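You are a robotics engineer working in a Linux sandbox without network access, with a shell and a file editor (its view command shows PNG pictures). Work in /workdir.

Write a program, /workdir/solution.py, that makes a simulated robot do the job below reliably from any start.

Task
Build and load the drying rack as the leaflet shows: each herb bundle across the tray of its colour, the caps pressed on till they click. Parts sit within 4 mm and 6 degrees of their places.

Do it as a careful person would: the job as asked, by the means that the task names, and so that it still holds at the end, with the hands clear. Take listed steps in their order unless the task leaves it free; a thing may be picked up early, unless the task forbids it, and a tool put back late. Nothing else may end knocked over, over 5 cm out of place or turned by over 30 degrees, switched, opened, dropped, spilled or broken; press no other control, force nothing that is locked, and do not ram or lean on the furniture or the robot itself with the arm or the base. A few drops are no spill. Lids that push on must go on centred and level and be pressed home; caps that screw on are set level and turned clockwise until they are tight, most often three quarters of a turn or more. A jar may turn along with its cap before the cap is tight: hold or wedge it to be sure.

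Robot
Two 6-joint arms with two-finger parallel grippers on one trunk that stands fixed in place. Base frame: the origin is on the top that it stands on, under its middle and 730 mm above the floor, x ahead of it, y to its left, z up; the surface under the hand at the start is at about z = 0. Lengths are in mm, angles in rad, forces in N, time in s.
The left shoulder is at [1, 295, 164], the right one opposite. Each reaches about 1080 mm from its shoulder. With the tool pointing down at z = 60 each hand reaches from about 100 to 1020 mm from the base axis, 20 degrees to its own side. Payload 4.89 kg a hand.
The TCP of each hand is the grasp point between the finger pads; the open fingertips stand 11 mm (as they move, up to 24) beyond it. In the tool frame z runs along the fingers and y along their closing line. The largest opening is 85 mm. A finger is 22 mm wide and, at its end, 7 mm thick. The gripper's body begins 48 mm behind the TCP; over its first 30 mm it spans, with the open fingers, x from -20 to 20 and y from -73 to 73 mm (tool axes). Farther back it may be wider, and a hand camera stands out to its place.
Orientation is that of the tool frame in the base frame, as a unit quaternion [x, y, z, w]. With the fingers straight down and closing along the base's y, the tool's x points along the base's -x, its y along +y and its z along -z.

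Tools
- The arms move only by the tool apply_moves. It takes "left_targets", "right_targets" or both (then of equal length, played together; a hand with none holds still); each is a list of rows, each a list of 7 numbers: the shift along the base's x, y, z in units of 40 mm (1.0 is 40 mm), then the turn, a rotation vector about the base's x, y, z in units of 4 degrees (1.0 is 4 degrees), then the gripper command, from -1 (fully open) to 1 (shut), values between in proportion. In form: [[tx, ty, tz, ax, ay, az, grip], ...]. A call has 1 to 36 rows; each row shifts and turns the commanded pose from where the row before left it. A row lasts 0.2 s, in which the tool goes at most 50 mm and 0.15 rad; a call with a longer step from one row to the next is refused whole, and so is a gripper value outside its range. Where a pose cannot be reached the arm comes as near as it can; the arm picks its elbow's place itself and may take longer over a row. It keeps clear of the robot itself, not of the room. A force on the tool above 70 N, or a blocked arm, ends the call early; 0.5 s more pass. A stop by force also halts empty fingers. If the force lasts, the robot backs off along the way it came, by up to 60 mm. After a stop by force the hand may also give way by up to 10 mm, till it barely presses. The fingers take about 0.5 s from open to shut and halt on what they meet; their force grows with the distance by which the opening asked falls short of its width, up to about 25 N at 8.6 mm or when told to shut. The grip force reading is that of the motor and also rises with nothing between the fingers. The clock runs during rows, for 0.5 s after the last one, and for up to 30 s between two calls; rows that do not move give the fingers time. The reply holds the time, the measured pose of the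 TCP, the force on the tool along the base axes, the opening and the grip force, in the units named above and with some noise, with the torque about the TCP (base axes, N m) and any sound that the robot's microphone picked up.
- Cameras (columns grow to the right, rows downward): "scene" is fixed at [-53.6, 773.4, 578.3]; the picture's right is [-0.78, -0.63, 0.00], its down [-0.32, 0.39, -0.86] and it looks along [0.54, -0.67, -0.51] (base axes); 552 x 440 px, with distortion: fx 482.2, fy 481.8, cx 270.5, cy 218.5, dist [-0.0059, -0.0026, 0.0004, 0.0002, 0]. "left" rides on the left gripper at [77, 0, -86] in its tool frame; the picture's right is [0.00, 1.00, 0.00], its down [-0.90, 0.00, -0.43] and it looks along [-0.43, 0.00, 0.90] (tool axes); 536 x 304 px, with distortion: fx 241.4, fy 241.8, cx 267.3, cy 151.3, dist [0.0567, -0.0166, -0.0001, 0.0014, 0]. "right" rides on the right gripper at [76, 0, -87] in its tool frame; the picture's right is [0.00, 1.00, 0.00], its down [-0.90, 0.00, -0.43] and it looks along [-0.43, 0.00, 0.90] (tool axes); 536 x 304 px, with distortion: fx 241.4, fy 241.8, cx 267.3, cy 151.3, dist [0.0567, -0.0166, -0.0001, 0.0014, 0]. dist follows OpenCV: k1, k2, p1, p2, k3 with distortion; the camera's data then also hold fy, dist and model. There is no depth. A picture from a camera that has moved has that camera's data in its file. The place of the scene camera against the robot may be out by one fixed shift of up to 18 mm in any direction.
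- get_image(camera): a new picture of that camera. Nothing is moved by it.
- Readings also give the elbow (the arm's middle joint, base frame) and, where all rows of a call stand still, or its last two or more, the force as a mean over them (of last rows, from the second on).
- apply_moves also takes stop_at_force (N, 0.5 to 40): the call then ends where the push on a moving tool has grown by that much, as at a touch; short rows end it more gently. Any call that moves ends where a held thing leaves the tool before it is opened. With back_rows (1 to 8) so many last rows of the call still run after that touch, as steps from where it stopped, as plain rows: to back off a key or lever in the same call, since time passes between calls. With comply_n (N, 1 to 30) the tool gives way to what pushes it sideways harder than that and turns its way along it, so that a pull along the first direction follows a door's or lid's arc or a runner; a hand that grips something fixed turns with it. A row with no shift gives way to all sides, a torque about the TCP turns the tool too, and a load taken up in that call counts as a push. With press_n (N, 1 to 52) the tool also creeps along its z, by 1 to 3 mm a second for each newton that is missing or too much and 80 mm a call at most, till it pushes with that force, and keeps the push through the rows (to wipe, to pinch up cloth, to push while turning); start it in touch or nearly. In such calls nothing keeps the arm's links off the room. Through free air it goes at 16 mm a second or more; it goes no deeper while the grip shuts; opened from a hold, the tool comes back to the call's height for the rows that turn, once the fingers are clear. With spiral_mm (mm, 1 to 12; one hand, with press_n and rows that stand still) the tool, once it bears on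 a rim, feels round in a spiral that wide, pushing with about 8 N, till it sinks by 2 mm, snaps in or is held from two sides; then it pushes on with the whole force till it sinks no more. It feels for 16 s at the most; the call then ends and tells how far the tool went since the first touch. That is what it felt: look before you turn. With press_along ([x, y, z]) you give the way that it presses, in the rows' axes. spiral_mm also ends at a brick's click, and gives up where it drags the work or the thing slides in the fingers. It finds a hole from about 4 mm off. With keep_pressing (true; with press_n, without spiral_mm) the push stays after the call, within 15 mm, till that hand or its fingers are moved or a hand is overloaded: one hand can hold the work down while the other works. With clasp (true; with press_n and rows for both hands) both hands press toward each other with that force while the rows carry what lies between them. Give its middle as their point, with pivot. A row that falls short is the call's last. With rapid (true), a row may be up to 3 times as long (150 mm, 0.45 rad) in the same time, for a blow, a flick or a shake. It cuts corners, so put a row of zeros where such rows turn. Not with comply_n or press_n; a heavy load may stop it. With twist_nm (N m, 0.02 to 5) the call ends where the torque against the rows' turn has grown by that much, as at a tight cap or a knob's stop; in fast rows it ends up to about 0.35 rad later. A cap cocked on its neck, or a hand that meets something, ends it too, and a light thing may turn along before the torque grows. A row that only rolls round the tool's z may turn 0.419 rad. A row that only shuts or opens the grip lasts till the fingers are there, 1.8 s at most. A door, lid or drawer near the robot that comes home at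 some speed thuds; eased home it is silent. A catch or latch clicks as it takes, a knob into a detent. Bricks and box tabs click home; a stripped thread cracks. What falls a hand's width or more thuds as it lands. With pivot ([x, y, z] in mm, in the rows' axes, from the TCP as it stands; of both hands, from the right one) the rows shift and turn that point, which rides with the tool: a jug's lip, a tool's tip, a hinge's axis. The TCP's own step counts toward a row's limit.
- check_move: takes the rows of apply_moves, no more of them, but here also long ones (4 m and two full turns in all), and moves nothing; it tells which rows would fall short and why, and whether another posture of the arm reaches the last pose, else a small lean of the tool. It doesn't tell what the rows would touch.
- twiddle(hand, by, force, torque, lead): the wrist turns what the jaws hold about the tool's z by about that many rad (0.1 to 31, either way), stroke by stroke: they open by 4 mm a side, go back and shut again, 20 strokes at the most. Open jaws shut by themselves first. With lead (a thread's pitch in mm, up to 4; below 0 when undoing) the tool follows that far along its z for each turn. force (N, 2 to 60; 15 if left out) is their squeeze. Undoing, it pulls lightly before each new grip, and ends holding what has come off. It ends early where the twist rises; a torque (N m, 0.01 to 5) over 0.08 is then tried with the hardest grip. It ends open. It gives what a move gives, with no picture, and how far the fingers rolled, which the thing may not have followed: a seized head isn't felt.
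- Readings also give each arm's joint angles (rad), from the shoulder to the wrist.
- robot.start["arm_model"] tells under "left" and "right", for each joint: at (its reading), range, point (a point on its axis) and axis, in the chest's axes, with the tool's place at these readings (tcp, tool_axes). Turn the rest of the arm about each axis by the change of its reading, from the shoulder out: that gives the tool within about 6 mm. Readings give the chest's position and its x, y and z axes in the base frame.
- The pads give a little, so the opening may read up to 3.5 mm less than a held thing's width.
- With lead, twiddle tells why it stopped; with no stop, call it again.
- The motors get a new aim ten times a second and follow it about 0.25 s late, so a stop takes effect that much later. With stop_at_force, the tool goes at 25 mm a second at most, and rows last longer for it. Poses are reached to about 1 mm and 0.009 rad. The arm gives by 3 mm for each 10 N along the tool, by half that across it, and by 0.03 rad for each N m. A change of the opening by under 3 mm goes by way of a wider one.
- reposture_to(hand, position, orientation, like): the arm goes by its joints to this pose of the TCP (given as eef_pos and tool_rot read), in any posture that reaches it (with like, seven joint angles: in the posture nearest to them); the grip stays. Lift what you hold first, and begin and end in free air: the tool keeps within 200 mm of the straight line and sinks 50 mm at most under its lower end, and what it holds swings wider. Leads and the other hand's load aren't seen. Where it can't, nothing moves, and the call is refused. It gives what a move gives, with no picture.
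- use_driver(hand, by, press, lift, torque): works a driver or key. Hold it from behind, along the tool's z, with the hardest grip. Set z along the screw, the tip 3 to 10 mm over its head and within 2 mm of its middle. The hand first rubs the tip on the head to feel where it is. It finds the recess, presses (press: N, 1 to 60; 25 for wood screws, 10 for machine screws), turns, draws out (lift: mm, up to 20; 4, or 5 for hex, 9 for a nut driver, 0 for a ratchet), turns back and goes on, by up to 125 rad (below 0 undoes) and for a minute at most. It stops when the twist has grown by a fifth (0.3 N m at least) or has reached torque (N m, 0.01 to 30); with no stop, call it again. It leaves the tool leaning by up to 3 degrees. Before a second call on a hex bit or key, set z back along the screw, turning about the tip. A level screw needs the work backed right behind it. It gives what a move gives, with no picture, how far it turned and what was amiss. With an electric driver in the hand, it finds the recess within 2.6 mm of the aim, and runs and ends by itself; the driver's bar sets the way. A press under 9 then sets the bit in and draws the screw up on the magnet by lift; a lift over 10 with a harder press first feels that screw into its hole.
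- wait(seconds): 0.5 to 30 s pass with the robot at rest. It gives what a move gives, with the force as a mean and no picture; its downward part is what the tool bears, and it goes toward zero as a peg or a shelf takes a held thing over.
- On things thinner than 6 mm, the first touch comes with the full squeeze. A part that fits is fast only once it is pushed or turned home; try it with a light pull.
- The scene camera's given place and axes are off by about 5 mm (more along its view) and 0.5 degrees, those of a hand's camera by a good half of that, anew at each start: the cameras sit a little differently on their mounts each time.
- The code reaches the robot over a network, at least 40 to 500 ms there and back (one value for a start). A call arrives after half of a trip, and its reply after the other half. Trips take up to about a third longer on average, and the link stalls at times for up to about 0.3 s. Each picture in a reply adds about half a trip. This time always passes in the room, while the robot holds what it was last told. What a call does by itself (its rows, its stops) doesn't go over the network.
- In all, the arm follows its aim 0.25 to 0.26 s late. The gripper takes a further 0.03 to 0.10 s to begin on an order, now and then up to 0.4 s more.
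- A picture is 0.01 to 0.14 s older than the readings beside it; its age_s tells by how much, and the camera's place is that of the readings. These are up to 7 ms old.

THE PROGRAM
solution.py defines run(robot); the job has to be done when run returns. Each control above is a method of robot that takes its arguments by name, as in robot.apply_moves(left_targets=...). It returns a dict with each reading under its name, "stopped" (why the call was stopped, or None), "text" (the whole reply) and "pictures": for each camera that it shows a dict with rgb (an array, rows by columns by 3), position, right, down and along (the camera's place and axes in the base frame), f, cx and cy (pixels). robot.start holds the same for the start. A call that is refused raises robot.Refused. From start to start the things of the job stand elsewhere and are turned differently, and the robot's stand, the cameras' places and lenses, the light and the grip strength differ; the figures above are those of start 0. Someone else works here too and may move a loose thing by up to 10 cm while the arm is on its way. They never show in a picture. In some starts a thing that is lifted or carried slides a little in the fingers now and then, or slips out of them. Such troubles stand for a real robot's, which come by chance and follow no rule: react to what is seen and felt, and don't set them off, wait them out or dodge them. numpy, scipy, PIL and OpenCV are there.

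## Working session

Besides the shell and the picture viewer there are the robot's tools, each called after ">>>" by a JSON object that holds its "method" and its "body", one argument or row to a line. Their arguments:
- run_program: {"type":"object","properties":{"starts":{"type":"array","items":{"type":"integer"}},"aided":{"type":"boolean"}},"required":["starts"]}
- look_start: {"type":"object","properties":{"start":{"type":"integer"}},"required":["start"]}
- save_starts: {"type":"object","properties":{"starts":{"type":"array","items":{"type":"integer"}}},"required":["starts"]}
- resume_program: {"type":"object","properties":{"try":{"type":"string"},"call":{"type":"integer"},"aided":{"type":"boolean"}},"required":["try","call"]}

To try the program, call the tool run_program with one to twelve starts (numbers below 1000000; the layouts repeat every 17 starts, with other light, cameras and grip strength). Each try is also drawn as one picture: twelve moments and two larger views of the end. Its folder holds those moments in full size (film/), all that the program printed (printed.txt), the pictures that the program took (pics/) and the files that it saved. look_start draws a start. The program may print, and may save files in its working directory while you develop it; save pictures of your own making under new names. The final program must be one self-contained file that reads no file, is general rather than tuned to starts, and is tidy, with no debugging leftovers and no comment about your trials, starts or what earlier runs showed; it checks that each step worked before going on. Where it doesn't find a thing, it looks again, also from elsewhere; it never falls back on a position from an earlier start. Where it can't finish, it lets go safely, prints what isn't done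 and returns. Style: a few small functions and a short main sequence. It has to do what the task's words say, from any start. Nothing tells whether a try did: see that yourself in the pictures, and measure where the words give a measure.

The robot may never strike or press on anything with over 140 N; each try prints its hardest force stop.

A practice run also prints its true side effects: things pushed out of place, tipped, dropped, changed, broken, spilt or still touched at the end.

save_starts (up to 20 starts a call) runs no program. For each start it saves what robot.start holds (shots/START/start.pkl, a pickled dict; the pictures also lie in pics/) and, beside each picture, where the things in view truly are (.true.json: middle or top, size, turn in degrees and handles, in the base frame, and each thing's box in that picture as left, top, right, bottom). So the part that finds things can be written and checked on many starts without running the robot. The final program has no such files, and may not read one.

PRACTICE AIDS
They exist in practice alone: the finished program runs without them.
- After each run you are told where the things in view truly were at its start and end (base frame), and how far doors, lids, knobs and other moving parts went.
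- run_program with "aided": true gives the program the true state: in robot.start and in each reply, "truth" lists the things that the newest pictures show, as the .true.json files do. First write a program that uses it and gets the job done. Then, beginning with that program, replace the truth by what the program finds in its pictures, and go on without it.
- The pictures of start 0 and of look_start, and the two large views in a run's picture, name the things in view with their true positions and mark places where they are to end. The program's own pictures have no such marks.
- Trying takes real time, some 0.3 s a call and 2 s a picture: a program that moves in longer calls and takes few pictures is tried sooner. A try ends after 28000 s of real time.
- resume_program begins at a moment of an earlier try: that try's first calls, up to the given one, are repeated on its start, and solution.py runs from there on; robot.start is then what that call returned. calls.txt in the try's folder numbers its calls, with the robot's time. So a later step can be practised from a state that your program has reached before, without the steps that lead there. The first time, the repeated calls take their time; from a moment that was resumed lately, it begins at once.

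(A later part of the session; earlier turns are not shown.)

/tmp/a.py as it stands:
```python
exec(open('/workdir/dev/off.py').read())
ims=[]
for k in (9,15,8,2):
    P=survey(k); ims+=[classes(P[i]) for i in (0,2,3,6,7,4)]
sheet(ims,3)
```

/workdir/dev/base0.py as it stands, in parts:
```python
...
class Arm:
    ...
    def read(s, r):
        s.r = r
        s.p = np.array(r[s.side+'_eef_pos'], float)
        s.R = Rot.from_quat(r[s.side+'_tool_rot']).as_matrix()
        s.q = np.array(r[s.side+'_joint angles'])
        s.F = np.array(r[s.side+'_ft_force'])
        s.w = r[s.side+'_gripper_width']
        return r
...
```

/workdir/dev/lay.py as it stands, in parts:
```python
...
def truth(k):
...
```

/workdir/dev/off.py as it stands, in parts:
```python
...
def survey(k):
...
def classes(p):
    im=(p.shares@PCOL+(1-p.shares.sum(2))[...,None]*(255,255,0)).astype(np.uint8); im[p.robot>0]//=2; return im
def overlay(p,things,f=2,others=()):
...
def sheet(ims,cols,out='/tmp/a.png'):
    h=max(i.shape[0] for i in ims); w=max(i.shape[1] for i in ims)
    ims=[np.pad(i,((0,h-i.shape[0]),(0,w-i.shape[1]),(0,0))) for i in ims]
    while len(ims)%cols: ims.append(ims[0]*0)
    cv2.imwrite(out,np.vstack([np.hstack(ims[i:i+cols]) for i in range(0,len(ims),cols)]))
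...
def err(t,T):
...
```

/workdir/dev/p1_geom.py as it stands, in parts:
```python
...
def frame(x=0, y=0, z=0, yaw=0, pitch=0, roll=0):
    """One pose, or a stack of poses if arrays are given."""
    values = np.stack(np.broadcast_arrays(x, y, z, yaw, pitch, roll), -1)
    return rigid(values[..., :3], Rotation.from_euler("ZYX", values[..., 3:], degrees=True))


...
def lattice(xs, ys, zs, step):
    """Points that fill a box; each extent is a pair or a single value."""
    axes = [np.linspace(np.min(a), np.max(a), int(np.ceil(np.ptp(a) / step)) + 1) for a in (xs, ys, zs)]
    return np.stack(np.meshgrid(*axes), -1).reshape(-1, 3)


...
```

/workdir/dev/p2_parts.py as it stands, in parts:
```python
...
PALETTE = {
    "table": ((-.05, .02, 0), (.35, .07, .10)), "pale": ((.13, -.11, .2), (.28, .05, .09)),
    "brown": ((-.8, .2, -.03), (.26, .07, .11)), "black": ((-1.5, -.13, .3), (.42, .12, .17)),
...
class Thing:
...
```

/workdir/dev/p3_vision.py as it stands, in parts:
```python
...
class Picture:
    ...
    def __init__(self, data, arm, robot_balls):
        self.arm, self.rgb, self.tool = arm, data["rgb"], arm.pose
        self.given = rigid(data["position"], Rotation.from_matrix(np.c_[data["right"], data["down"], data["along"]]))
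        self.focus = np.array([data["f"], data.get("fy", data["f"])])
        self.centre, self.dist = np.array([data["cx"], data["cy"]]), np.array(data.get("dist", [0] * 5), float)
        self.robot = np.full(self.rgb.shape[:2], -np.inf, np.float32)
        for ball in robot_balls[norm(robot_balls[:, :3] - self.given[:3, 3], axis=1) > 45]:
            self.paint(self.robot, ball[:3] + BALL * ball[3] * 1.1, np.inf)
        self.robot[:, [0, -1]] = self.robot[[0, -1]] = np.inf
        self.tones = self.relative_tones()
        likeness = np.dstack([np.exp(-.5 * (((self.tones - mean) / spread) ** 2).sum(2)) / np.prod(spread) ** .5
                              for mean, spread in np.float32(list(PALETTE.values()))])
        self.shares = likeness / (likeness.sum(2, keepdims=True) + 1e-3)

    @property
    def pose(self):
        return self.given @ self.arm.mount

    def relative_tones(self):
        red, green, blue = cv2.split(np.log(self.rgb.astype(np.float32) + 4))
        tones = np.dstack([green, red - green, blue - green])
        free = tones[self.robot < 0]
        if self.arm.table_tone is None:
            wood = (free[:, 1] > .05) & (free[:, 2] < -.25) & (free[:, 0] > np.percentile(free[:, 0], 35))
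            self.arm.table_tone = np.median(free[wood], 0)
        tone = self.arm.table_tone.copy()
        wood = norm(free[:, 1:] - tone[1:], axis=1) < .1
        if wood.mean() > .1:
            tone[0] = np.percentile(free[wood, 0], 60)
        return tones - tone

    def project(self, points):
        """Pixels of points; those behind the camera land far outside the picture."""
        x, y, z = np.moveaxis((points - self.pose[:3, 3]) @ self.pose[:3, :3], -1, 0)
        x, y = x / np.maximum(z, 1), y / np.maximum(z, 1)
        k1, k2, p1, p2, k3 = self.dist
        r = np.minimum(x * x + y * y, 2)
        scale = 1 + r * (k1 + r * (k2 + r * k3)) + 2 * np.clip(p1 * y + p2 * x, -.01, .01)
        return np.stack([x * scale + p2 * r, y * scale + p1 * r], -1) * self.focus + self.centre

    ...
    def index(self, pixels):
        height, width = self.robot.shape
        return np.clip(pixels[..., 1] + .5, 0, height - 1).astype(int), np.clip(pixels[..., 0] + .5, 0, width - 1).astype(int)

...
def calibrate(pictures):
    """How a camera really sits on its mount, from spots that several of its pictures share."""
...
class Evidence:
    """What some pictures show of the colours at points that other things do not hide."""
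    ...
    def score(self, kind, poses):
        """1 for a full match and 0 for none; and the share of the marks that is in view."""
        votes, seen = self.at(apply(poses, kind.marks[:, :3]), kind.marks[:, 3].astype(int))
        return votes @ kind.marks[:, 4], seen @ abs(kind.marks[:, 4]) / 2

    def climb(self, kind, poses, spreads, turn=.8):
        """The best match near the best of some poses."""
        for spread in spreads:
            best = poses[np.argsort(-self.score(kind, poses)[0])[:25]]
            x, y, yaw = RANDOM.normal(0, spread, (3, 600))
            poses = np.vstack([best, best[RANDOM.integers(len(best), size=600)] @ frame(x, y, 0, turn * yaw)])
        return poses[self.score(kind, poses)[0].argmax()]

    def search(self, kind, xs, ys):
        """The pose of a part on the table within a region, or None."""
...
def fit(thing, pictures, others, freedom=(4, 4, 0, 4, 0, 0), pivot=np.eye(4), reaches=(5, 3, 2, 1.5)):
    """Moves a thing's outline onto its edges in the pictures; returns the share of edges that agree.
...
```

View /tmp/a.png

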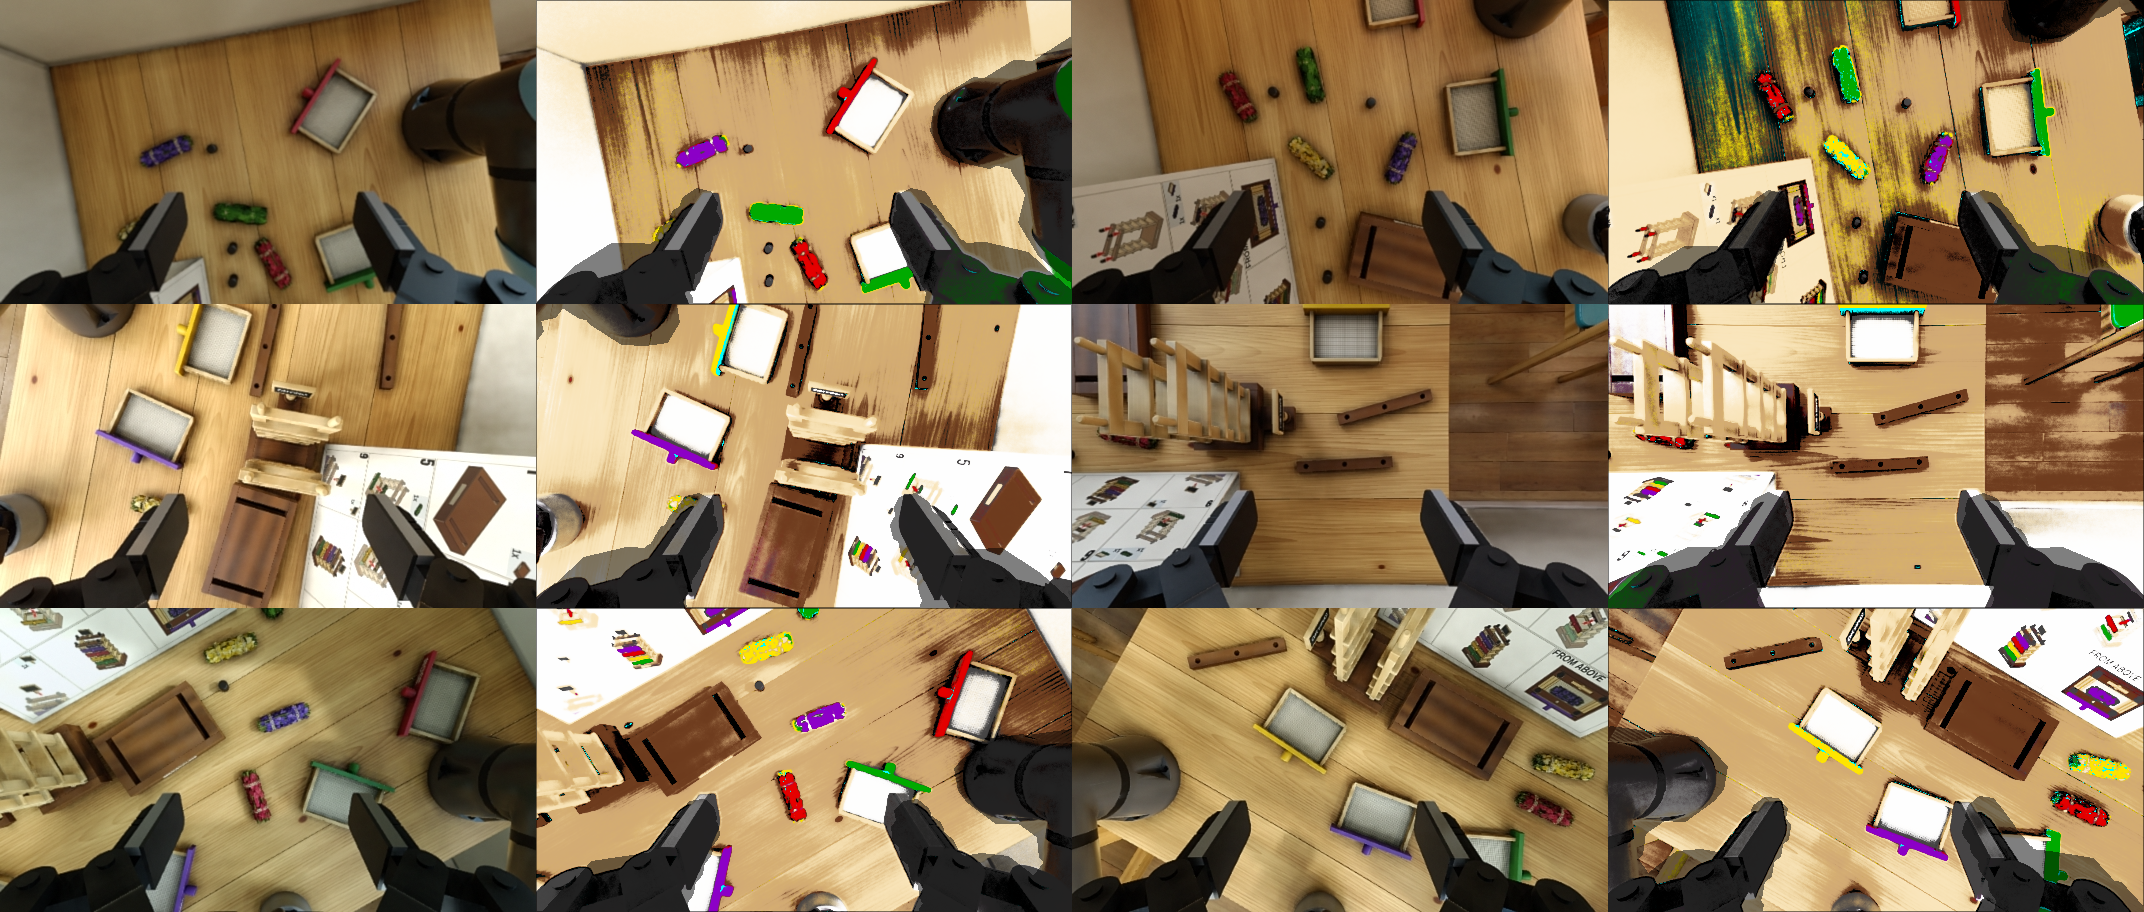

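```bash
cd /workdir/dev && python3 - <<'E'
s=open('p3_vision.py').read()
i=s.index("    def relative_tones"); j=s.index("    def project")
s=s[:i]+'''    def relative_tones(self):
        """Log colours relative to the table top nearby, whose light changes slowly across the picture."""
        red, green, blue = cv2.split(np.log(self.rgb.astype(np.float32) + 4))
        tones = np.dstack([green, red - green, blue - green])
        small, free = cv2.blur(tones, (4, 4))[2::4, 2::4], self.robot[2::4, 2::4] < 0
        wood = free & (small[..., 1] > .05) & (small[..., 2] < -.25)
        table = np.median(small[wood & (small[..., 0] >= np.median(small[wood, 0]))], 0) if wood.any() else small
        for blur in (40, 20, 12, 9, 7, 7, 7):
            weight = np.dstack([np.exp(-.5 * (((small - table) / np.float32((.22, .07, .11))) ** 2).sum(2)) * free] * 3)
            table = ((cv2.GaussianBlur(weight * small, (0, 0), blur) + .01 * table)
                     / (cv2.GaussianBlur(weight, (0, 0), blur) + .01))
        return tones - cv2.resize(table, tones.shape[1::-1])

'''+s[j:]
open('p3_vision.py','w').write(s)
s=open('p2_parts.py').read()
s=s.replace('"table": ((-.05, .02, 0), (.35, .07, .10))','"table": ((-.05, .01, 0), (.25, .055, .09))')
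open('p2_parts.py','w').write(s)
s=open('off.py').read()
s=s.replace("[...,None]*(255,255,0)).astype","[...,None]*(255,255,0)).clip(0,255).astype")
open('off.py','w').write(s)
E
python3 /tmp/a.py
```

```text
0.5119991302490234
0.5152273178100586
0.48322510719299316
0.48045778274536133
0.4830653667449951
0.4764575958251953
```

View /tmp/a.png

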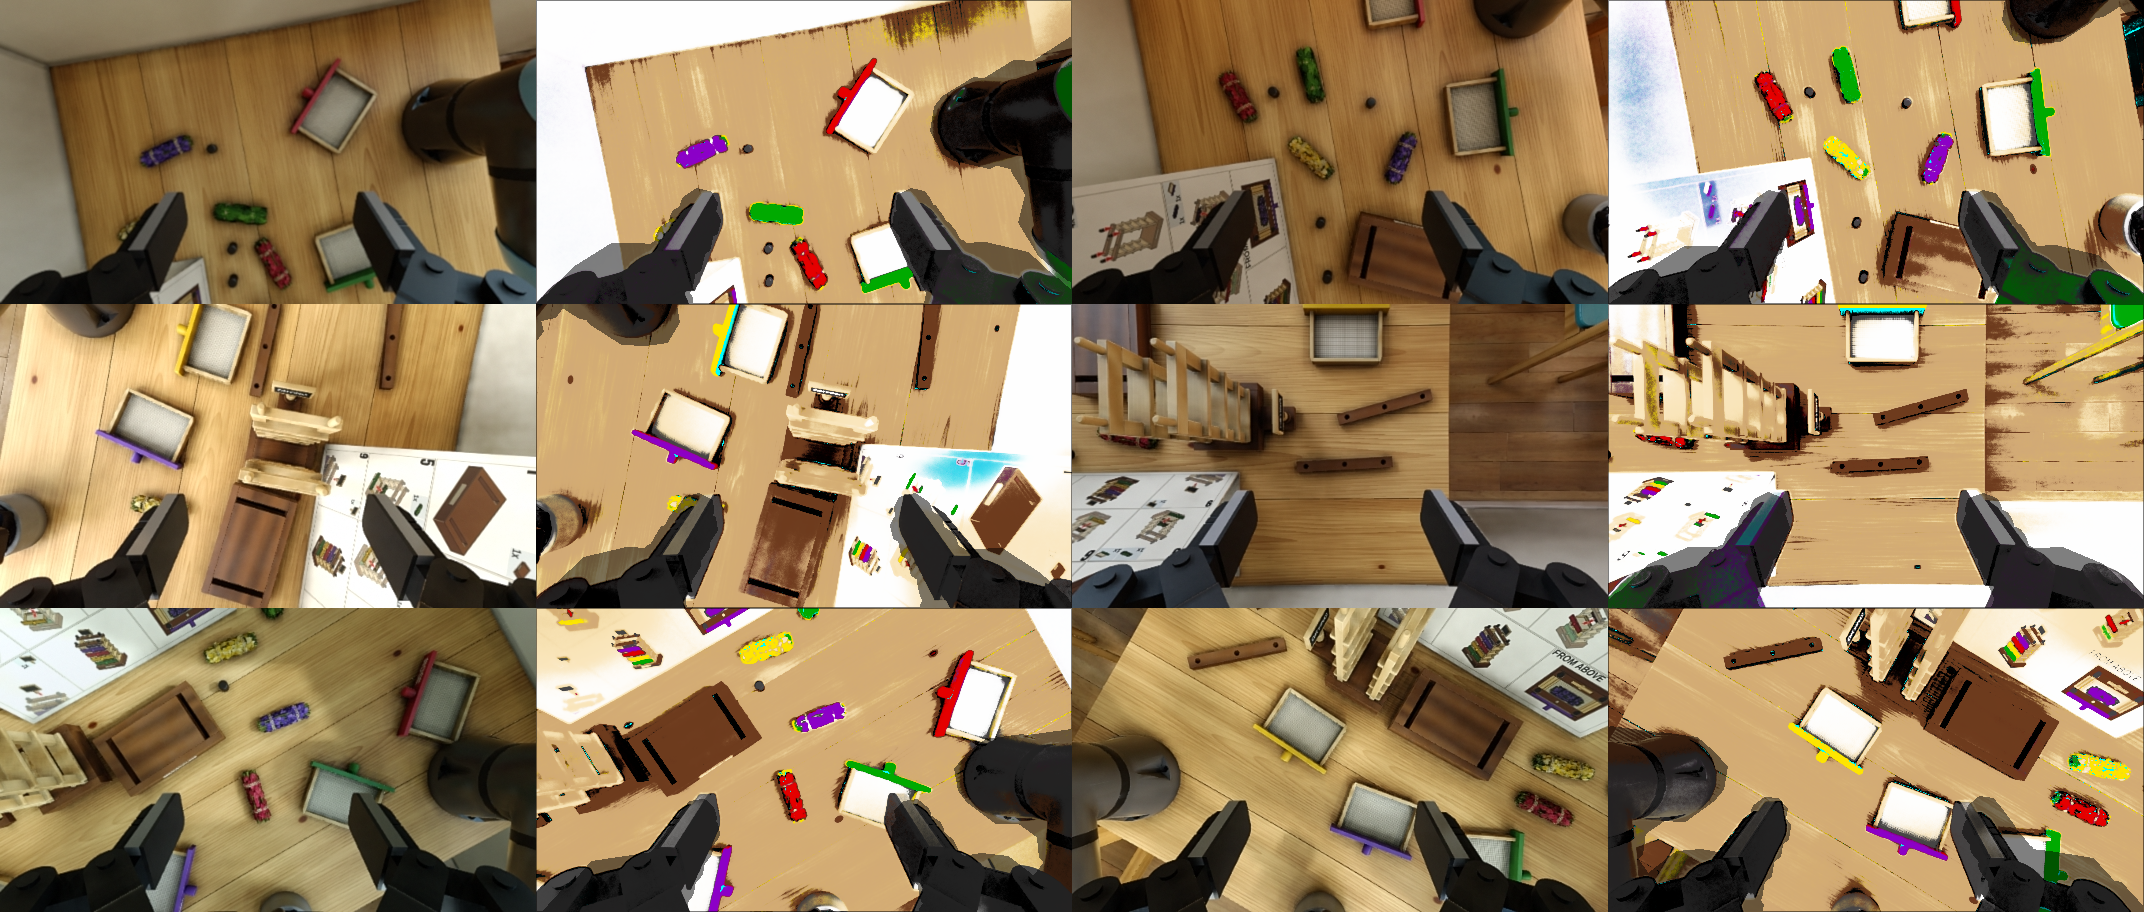

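```bash
cd /workdir/dev && python3 - <<'E'
s=open('p3_vision.py').read()
s=s.replace('''        self.tones = self.relative_tones()
''','''        tones = np.clip(self.relative_tones(), np.float32((-3.5, -1.1, -1.1)), np.float32((.5, 1.4, 1.4)))
''').replace("(((self.tones - mean)","(((tones - mean)")
s=s.replace('''keepdims=True) + 1e-3)
''','''keepdims=True) + 1e-4)
        self.shares[..., COLOURS.index("brown")] += self.shares[..., COLOURS.index("hole")]
''')
open('p3_vision.py','w').write(s)
E
cat > t_detect.py <<'E'
exec(open('/workdir/dev/off.py').read())
import collections
ks=[int(a) for a in sys.argv[1:]]
for k in ks:
    t0=time.time(); P=survey(k); T=truth(k); out=[]
    for ps in (P[:4],P[4:]): ps[0].arm.mount=calibrate(ps); m=ps[0].arm.mount; out.append(str(np.r_[m[:3,3],Rotation.from_matrix(m[:3,:3]).as_rotvec(degrees=True)].round(1)))
    things=[Thing(CAMERA_POLE,np.eye(4))]
    for kind in [LEAFLET,CORNER,FOOT,HOLDER,*TRAYS.values(),*BUNDLES.values(),RAIL,RAIL,*[CAP]*5]:
        E=Evidence(P,things)
        if kind in (LEAFLET,CORNER):
            g=lattice((450,800),(-300,200) if kind is LEAFLET else (-850,-450),0,8); pose=E.climb(kind,frame(g[:,0],g[:,1]),(4,2,1),turn=0)
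        else:
            c=things[2].pose[:2,3]; pose=E.search(kind,(40,c[0]-8),(c[1]+8,c[1]+1192))
        if pose is None: out.append(kind.name+' NONE'); continue
        sc,seen=E.score(kind,pose); t=Thing(kind,pose); e0=err(t,T); q=0
        if kind not in (LEAFLET,CORNER) and 'bundle' not in kind.name: q=fit(t,P,things,reaches=(3,2,1.5))
        e=err(t,T); things.append(t)
        out.append(f"{kind.name[:5]} {sc:.2f}/{seen:.1f}/{q:.1f}"+('?' if e is None else f"({norm(e0[:2]):.0f}>{norm(e[:2]):.1f},{e[2]:.0f})"))
        if kind is HOLDER: things+=[Thing(LADDER,t.pose@s) for s in LADDERS_STORED]+[Thing(SIGN,t.pose@SIGN_STORED)]
    print(k,f'{time.time()-t0:.0f}s',' '.join(out),flush=True)
E
(python3 t_detect.py 0 1 2 3 4 5 6 7 8 > /tmp/o1 2>&1 & python3 t_detect.py 9 10 11 12 13 14 15 16 > /tmp/o2 2>&1; wait); cat /tmp/o1 /tmp/o2
```

```text
0 7s [-1.2 -0.3 -1.7 -0.   0.   0.1] [-0.4  5.2 -0.6  0.3 -0.1  0.2] leafl 0.53/1.0/0.0(2>1.6,0) corne 0.88/1.0/0.0(8>7.9,0) foot 0.65/1.0/0.7(4>1.5,0) holde 0.43/1.0/0.2(241>243.1,-5) green 0.97/1.0/0.7(4>1.2,0) yello 0.89/0.9/0.6(3>2.2,0) red t 0.98/1.0/0.6(4>2.2,-0) purpl 0.92/1.0/0.6(3>0.6,-0) mint  1.00/1.0/0.0(2>1.9,1) chamo 0.73/1.0/0.0(3>3.4,-0) rose  0.86/1.0/0.0(1>1.3,-1) laven 0.94/1.0/0.0(2>2.5,-1) top r 0.83/1.0/0.5(2>0.8,-0) top r 0.63/0.8/0.2(456>458.7,29) cap 0.97/1.0/0.4? cap 0.90/1.0/0.4? cap 0.90/1.0/0.4(2>1.5,0) cap 0.90/1.0/0.4(1>0.8,0) cap 0.59/0.7/0.3?
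1 6s [-0.3  2.4  2.6  0.1  0.   0.1] [-2.  -2.   0.3 -0.1  0.4  0.4] leafl 0.61/0.9/0.0(3>3.3,0) corne 0.95/1.0/0.0(7>6.8,0) foot 0.67/1.0/0.4(9>5.6,-0) holde 0.42/1.0/0.2(229>232.3,69) green 0.97/1.0/0.6(6>2.2,-1) yello 0.90/1.0/0.7(3>0.6,1) red t 0.98/1.0/0.5(6>6.7,-0) purpl 0.94/1.0/0.6(5>2.4,1) mint  1.00/1.0/0.0(2>2.2,0) chamo 0.77/1.0/0.0(5>5.5,-2) rose  0.80/1.0/0.0(2>1.6,-0) laven 0.94/1.0/0.0(2>1.6,2) top r 0.96/1.0/0.3(8>7.7,0) top r 0.62/0.8/0.2(578>578.0,10) cap 0.97/1.0/0.4(1>1.6,0) cap 0.98/1.0/0.4? cap 0.97/1.0/0.4? cap 0.92/1.0/0.5(2>1.8,0) cap 0.58/0.6/0.3?
2 6s [ 0.6  0.4  6.  -0.  -0.1  0.2] [ 0.8  0.  -4.2 -0.2 -0.5 -0.1] leafl 0.46/1.0/0.0(82>82.1,0) corne 0.42/1.0/0.0(178>178.4,0) foot 0.47/1.0/0.5(9>6.2,0) holde 0.46/1.0/0.2(450>453.1,3) green 0.94/1.0/0.6(5>2.2,-0) yello 0.95/1.0/0.7(3>0.3,0) red t 0.84/1.0/0.7(3>1.3,-0) purpl 0.94/1.0/0.7(3>1.4,0) mint  1.00/1.0/0.0(2>2.1,-2) chamo 0.80/1.0/0.0(5>4.8,-4) rose  0.80/1.0/0.0(4>3.8,-1) laven 0.92/1.0/0.0(1>1.3,-0) top r 0.97/1.0/0.5(5>0.4,0) top r 0.90/1.0/0.3(6>3.4,2) cap 0.96/1.0/0.5(2>1.3,0) cap 0.93/1.0/0.5? cap 0.93/1.0/0.5(2>1.2,0) cap 0.62/0.7/0.3? cap 0.55/0.7/0.4?
3 6s [ 1.  -0.3 -2.5  0.3  0.  -0.5] [-0.8  2.3 -3.5  0.   0.3  0.3] leafl 0.76/1.0/0.0(2>2.4,0) corne 0.80/1.0/0.0(7>6.8,0) foot 0.34/1.0/0.2(38>37.7,90) holde 0.46/1.0/0.1(824>824.6,90) green 0.98/1.0/0.6(2>0.7,-0) yello 0.94/1.0/0.7(2>0.9,-0) red t 0.94/1.0/0.5(3>0.5,0) purpl 0.90/1.0/0.7(2>0.6,-1) mint  1.00/1.0/0.0(2>1.5,-0) chamo 0.80/1.0/0.0(7>6.9,2) rose  0.73/1.0/0.0(4>3.6,0) laven 0.92/1.0/0.0(1>0.7,1) top r 0.96/1.0/0.5(6>1.6,-2) top r 0.91/1.0/0.6(5>0.2,-0) cap 0.96/1.0/0.5(4>2.5,0) cap 0.93/1.0/0.4(3>2.2,0) cap 0.92/1.0/0.4(2>1.3,0) cap 0.90/1.0/0.4(2>2.1,0) cap 0.64/0.8/0.5(601>600.4,0)
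4 6s [ 1.   3.6 -1.1  0.1  0.1  0. ] [-0.4  1.1 -0.2 -0.1 -0.1  0.1] leafl 0.51/1.0/0.0(3>3.0,0) corne 0.91/1.0/0.0(9>9.4,0) foot 0.56/1.0/0.8(5>1.3,0) holde 0.47/1.0/0.3(118>117.8,-64) green 0.84/1.0/0.6(5>6.7,-0) yello 0.93/1.0/0.7(3>0.6,0) red t 0.95/1.0/0.7(4>1.1,-0) purpl 0.89/1.0/0.7(1>1.2,1) mint  1.00/1.0/0.0(2>1.7,-2) chamo 0.78/1.0/0.0(2>2.0,-3) rose  0.75/1.0/0.0(4>3.8,-2) laven 0.83/1.0/0.0(2>1.6,0) top r 0.99/1.0/0.6(3>0.4,0) top r 0.74/1.0/0.2(308>307.4,-46) cap 0.99/1.0/0.5(2>0.4,0) cap 0.98/1.0/0.5(0>0.2,0) cap 0.99/1.0/0.4(3>0.9,0) cap 0.96/1.0/0.5(2>0.2,0) cap 0.55/0.7/0.4(526>526.1,0)
5 7s [ 3.5  0.9  1.3  0.   0.1 -0.4] [ 0.6  0.2 -3.   0.   0.2  0.1] leafl 0.56/0.9/0.0(3>3.2,0) corne 0.91/1.0/0.0(10>10.4,0) foot 0.70/1.0/0.7(6>1.3,0) holde 0.40/0.8/0.2(512>509.9,87) green 0.97/1.0/0.6(4>2.9,-1) yello 0.92/1.0/0.7(3>0.7,-0) red t 0.97/1.0/0.6(4>5.5,-0) purpl 0.95/1.0/0.7(2>0.7,-0) mint  1.00/1.0/0.0(2>2.5,-2) chamo 0.79/1.0/0.0(5>4.7,1) rose  0.79/1.0/0.0(4>3.6,1) laven 0.92/1.0/0.0(2>1.7,2) top r 0.95/1.0/0.4(4>1.5,3) top r 0.69/0.8/0.2(366>366.9,-45) cap 0.97/1.0/0.5(1>1.4,0) cap 0.97/1.0/0.5(1>1.8,0) cap 0.95/1.0/0.6? cap 0.85/1.0/0.4(1>0.9,0) cap 0.67/0.8/0.5?
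6 7s [ 6.8  4.9 -1.9  0.1 -0.4 -0.2] [ 1.5 -1.9  2.9 -0.1  0.   0.2] leafl 0.64/1.0/0.0(89>89.3,0) corne 0.91/1.0/0.0(6>5.6,0) foot 0.66/1.0/0.7(5>1.3,-0) holde 0.40/1.0/0.1(273>273.6,14) green 0.88/1.0/0.6(3>0.4,0) yello 0.92/1.0/0.6(3>1.5,-1) red t 0.91/1.0/0.6(3>0.8,-1) purpl 0.91/1.0/0.8(2>0.4,0) mint  1.00/1.0/0.0(2>2.0,-1) chamo 0.87/1.0/0.0(6>5.6,-1) rose  0.75/1.0/0.0(4>4.3,-4) laven 0.91/1.0/0.0(3>2.9,1) top r 0.98/1.0/0.3(8>6.2,2) top r 0.65/0.8/0.2(439>438.5,6) cap 0.97/1.0/0.5? cap 0.96/1.0/0.6? cap 0.85/1.0/0.5(1>0.5,0) cap 0.69/1.0/0.5(2>0.4,0) cap 0.58/0.7/0.4?
7 7s [-1.7 -0.3 -2.1  0.2  0.2 -0.3] [-3.5  3.2  4.   0.1  0.   0. ] leafl 0.35/1.0/0.0(25>25.3,0) corne 0.91/1.0/0.0(7>7.2,0) foot 0.59/1.0/0.7(4>1.4,-1) holde 0.40/1.0/0.3(184>183.1,-25) green 0.89/1.0/0.7(6>6.5,-1) yello 0.78/0.9/0.6(3>0.6,0) red t 0.96/1.0/0.8(4>2.0,-0) purpl 0.79/1.0/0.7(2>0.1,-0) mint  1.00/1.0/0.0(2>1.9,2) chamo 0.66/1.0/0.0(4>3.9,-0) rose  0.73/1.0/0.0(3>2.5,3) laven 0.87/1.0/0.0(2>1.7,1) top r 0.87/1.0/0.5(4>0.8,-1) top r 0.77/1.0/0.1(353>351.5,-86) cap 0.95/1.0/0.5(2>0.8,0) cap 0.95/1.0/0.5(2>0.9,0) cap 0.93/1.0/0.5(2>2.0,0) cap 0.91/1.0/0.5(2>1.4,0) cap 0.62/0.7/0.2(480>480.7,0)
8 6s [ 0.8  1.   4.   0.1 -0.1 -0. ] [-0.3  1.8 -8.4  0.   0.  -0.1] leafl 0.75/1.0/0.0(3>2.9,0) corne 0.87/1.0/0.0(11>11.0,0) foot 0.36/1.0/0.1(52>53.1,-89) holde 0.39/1.0/0.1(809>809.6,91) green 0.92/1.0/0.5(3>0.5,0) yello 0.93/1.0/0.5(5>6.5,-0) red t 0.97/1.0/0.5(3>0.8,-1) purpl 0.90/1.0/0.7(3>1.1,-0) mint  1.00/1.0/0.0(4>4.2,-1) chamo 0.78/1.0/0.0(4>4.4,0) rose  0.77/1.0/0.0(3>2.7,-1) laven 0.93/1.0/0.0(4>3.6,1) top r 0.96/1.0/0.4(4>0.3,-0) top r 0.95/1.0/0.3(5>2.3,2) cap 0.97/1.0/0.4? cap 0.97/1.0/0.4(1>1.6,0) cap 0.97/1.0/0.4(3>1.0,0) cap 0.95/1.0/0.4? cap 0.61/0.8/0.3?
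9 7s [-0.9  2.1  1.8  0.1  0.1  0.1] [ 0.8  2.7 -4.1  0.   0.1  0. ] leafl 0.22/0.7/0.0(291>290.8,0) corne 0.82/0.9/0.0(6>6.5,0) foot 0.56/1.0/0.7(5>1.3,0) holde 0.31/1.0/0.2(281>280.2,-160) green 0.92/1.0/0.6(2>2.3,-2) yello 0.84/1.0/0.6(1>1.0,0) red t 0.93/1.0/0.7(3>0.9,-0) purpl 0.87/1.0/0.7(3>0.8,1) mint  1.00/1.0/0.0(4>4.1,1) chamo 0.78/1.0/0.0(4>4.4,3) rose  0.77/1.0/0.0(1>1.3,4) laven 0.89/1.0/0.0(2>2.0,0) top r 0.94/1.0/0.4(0>1.3,-0) top r 0.57/0.7/0.2(858>859.6,-21) cap 0.98/1.0/0.5(2>0.7,0) cap 0.96/1.0/0.5(2>0.8,0) cap 0.92/1.0/0.5(1>1.7,0) cap 0.91/1.0/0.5? cap 0.66/0.7/0.0?
10 6s [ 2.2  1.9  1.6  0.4 -0.2 -0. ] [ 1.2  1.2  1.8  0.1 -0.2 -0.1] leafl 0.63/0.9/0.0(4>4.4,0) corne 0.47/1.0/0.0(182>181.8,0) foot 0.43/1.0/0.2(651>652.9,24) holde 0.44/0.7/0.1(476>475.7,105) green 0.91/1.0/0.6(1>1.5,0) yello 0.95/1.0/0.7(3>5.2,0) red t 0.76/1.0/0.7(2>0.4,-0) purpl 0.98/1.0/0.7(2>0.4,0) mint  1.00/1.0/0.0(4>4.4,-1) chamo 0.79/1.0/0.0(4>3.6,2) rose  0.81/1.0/0.0(6>5.8,-0) laven 0.92/1.0/0.0(1>0.9,2) top r 0.74/1.0/0.4(5>6.4,0) top r 0.61/0.9/0.2(249>250.9,1) cap 0.92/1.0/0.4? cap 0.92/1.0/0.5(2>1.7,0) cap 0.91/1.0/0.4? cap 0.85/1.0/0.4(3>1.9,0) cap 0.54/0.6/0.4?
11 6s [-3.1  0.3  0.3 -0.4  0.1 -0.1] [-1.7  1.  -5.4  0.   0.4 -0.1] leafl 0.42/1.0/0.0(68>67.8,0) corne 0.92/1.0/0.0(10>10.2,0) foot 0.60/1.0/0.8(4>0.9,-0) holde 0.35/1.0/0.2(200>203.1,38) green 0.99/1.0/0.7(4>4.5,0) yello 0.94/1.0/0.7(1>1.1,0) red t 0.92/1.0/0.5(3>2.5,2) purpl 0.93/1.0/0.6(3>0.7,1) mint  1.00/1.0/0.0(4>4.1,1) chamo 0.81/1.0/0.0(6>6.4,3) rose  0.88/1.0/0.0(4>3.8,2) laven 0.93/1.0/0.0(2>1.7,1) top r 0.85/1.0/0.6(5>1.0,0) top r 0.60/0.8/0.2(118>118.5,-28) cap 0.97/1.0/0.5(3>1.0,0) cap 0.95/1.0/0.5(2>1.0,0) cap 0.91/1.0/0.5? cap 0.75/1.0/0.5? cap 0.58/0.7/0.4?
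12 6s [ 0.9  0.   3.5 -0.1  0.1 -0.2] [ 2.  -1.7 -7.4  0.2 -0.5 -0. ] leafl 0.66/1.0/0.0(32>31.7,0) corne 0.90/1.0/0.0(6>6.2,0) foot 0.54/1.0/0.6(7>4.2,-1) holde 0.45/1.0/0.2(301>299.4,77) green 0.90/1.0/0.5(5>3.2,2) yello 0.98/1.0/0.7(4>1.0,0) red t 0.88/1.0/0.8(2>1.3,0) purpl 0.90/1.0/0.6(6>4.7,-0) mint  1.00/1.0/0.0(4>4.1,0) chamo 0.81/1.0/0.0(3>3.5,5) rose  0.81/1.0/0.0(2>1.8,0) laven 0.90/1.0/0.0(1>1.2,-5) top r 0.67/1.0/0.2(1000>1000.9,-15) top r 0.66/1.0/0.2(717>717.6,-53) cap 0.96/1.0/0.5(2>0.9,0) cap 0.94/1.0/0.5(1>1.1,0) cap 0.95/1.0/0.5? cap 0.86/1.0/0.5(3>0.8,0) cap 0.61/1.0/0.2?
13 6s [ 5.   1.9  2.9  0.3  0.2 -0.1] [ 0.8  1.4  1.5  0.2 -0.2 -0. ] leafl 0.38/0.9/0.0(3>3.0,0) corne 0.92/1.0/0.0(4>4.4,0) foot 0.59/1.0/0.8(3>0.7,0) holde 0.39/1.0/0.2(255>255.3,43) green 0.86/1.0/0.6(5>2.9,-2) yello 0.94/1.0/0.6(5>3.6,-0) red t 0.93/1.0/0.7(3>0.9,0) purpl 0.86/1.0/0.7(1>1.2,-0) mint  1.00/1.0/0.0(2>1.7,-1) chamo 0.83/1.0/0.0(5>5.4,1) rose  0.76/1.0/0.0(3>2.6,0) laven 0.92/1.0/0.0(2>1.9,2) top r 0.95/1.0/0.4(5>1.7,-2) top r 0.73/0.9/0.2(555>556.1,42) cap 0.97/1.0/0.5(1>0.2,0) cap 0.92/1.0/0.5? cap 0.89/1.0/0.4(1>0.6,0) cap 0.83/1.0/0.6? cap 0.58/0.7/0.4?
14 7s [ 0.2  1.3 -2.1  0.2  0.1  0.2] [-0.9  5.3  4.4  0.1  0.2  0.1] leafl 0.62/1.0/0.0(5>5.2,0) corne 0.95/1.0/0.0(7>7.0,0) foot 0.61/1.0/0.7(4>1.3,0) holde 0.36/1.0/0.2(283>281.9,-172) green 0.93/1.0/0.5(6>7.2,1) yello 0.86/1.0/0.7(4>1.0,0) red t 0.98/1.0/0.7(2>1.1,0) purpl 0.95/1.0/0.7(6>7.7,0) mint  1.00/1.0/0.0(6>6.1,-2) chamo 0.80/1.0/0.0(5>5.4,-5) rose  0.82/1.0/0.0(2>1.9,2) laven 0.91/1.0/0.0(1>1.5,-0) top r 0.80/1.0/0.2(8>7.0,1) top r 0.57/0.8/0.2(117>118.7,46) cap 0.99/1.0/0.6(2>0.5,0) cap 0.98/1.0/0.5(2>0.7,0) cap 0.95/1.0/0.4(1>0.9,0) cap 0.72/1.0/0.2(261>259.9,0) cap 0.65/0.8/0.3(275>274.4,0)
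15 7s [ 4.2  0.3  9.4  0.  -0.3  0.1] [ -0.3  -0.5 -10.9  -0.   -0.2  -0.1] leafl 0.27/0.6/0.0(371>370.7,0) corne 0.44/1.0/0.0(178>178.5,0) foot 0.61/1.0/0.7(5>0.6,-1) holde 0.39/1.0/0.2(246>245.8,74) green 0.97/1.0/0.4(7>5.4,2) yello 0.89/1.0/0.7(2>0.7,0) red t 0.74/1.0/0.5(6>4.8,1) purpl 0.93/1.0/0.7(1>1.3,1) mint  1.00/1.0/0.0(4>4.0,-4) chamo 0.77/1.0/0.0(3>2.6,-2) rose  0.81/1.0/0.0(4>3.9,-0) laven 0.62/1.0/0.0(30>30.0,6) top r 0.80/1.0/0.4(3>1.8,3) top r 0.66/1.0/0.1(197>195.3,-40) cap 0.97/1.0/0.5(0>0.9,0) cap 0.96/1.0/0.5? cap 0.88/1.0/0.5(0>0.5,0) cap 0.86/1.0/0.3? cap 0.86/0.9/0.3?
16 7s [ 1.6  0.2  1.7  0.2  0.  -0.1] [ 3.4 -0.1 -5.   0.2 -0.2 -0.1] leafl 0.30/0.9/0.0(24>24.3,0) corne 0.93/1.0/0.0(9>9.3,0) foot 0.51/1.0/0.6(7>1.8,-0) holde 0.40/1.0/0.2(213>214.8,58) green 0.95/1.0/0.5(7>6.3,0) yello 0.86/1.0/0.6(6>4.6,-0) red t 0.94/1.0/0.6(3>1.5,-1) purpl 0.92/1.0/0.6(2>0.9,1) mint  1.00/1.0/0.0(2>1.6,2) chamo 0.79/1.0/0.0(7>7.1,-2) rose  0.83/1.0/0.0(2>2.1,2) laven 0.92/1.0/0.0(2>2.3,1) top r 0.79/1.0/0.6(7>0.8,0) top r 0.61/1.0/0.3(324>327.8,48) cap 0.98/1.0/0.4? cap 0.98/1.0/0.5? cap 0.97/1.0/0.5(1>1.0,0) cap 0.84/1.0/0.5(3>1.1,0) cap 0.62/0.8/0.4?
```

```bash
cd /workdir/dev && cat > /tmp/a.py <<'E'
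exec(open('/workdir/dev/off.py').read())
ims=[]
for k in (9,15,8,2):
    P=survey(k); ims+=[classes(P[i]) for i in (0,2,3,6,7,4)]
sheet(ims,3)
E
python3 /tmp/a.py
```

```text
(no output)
```

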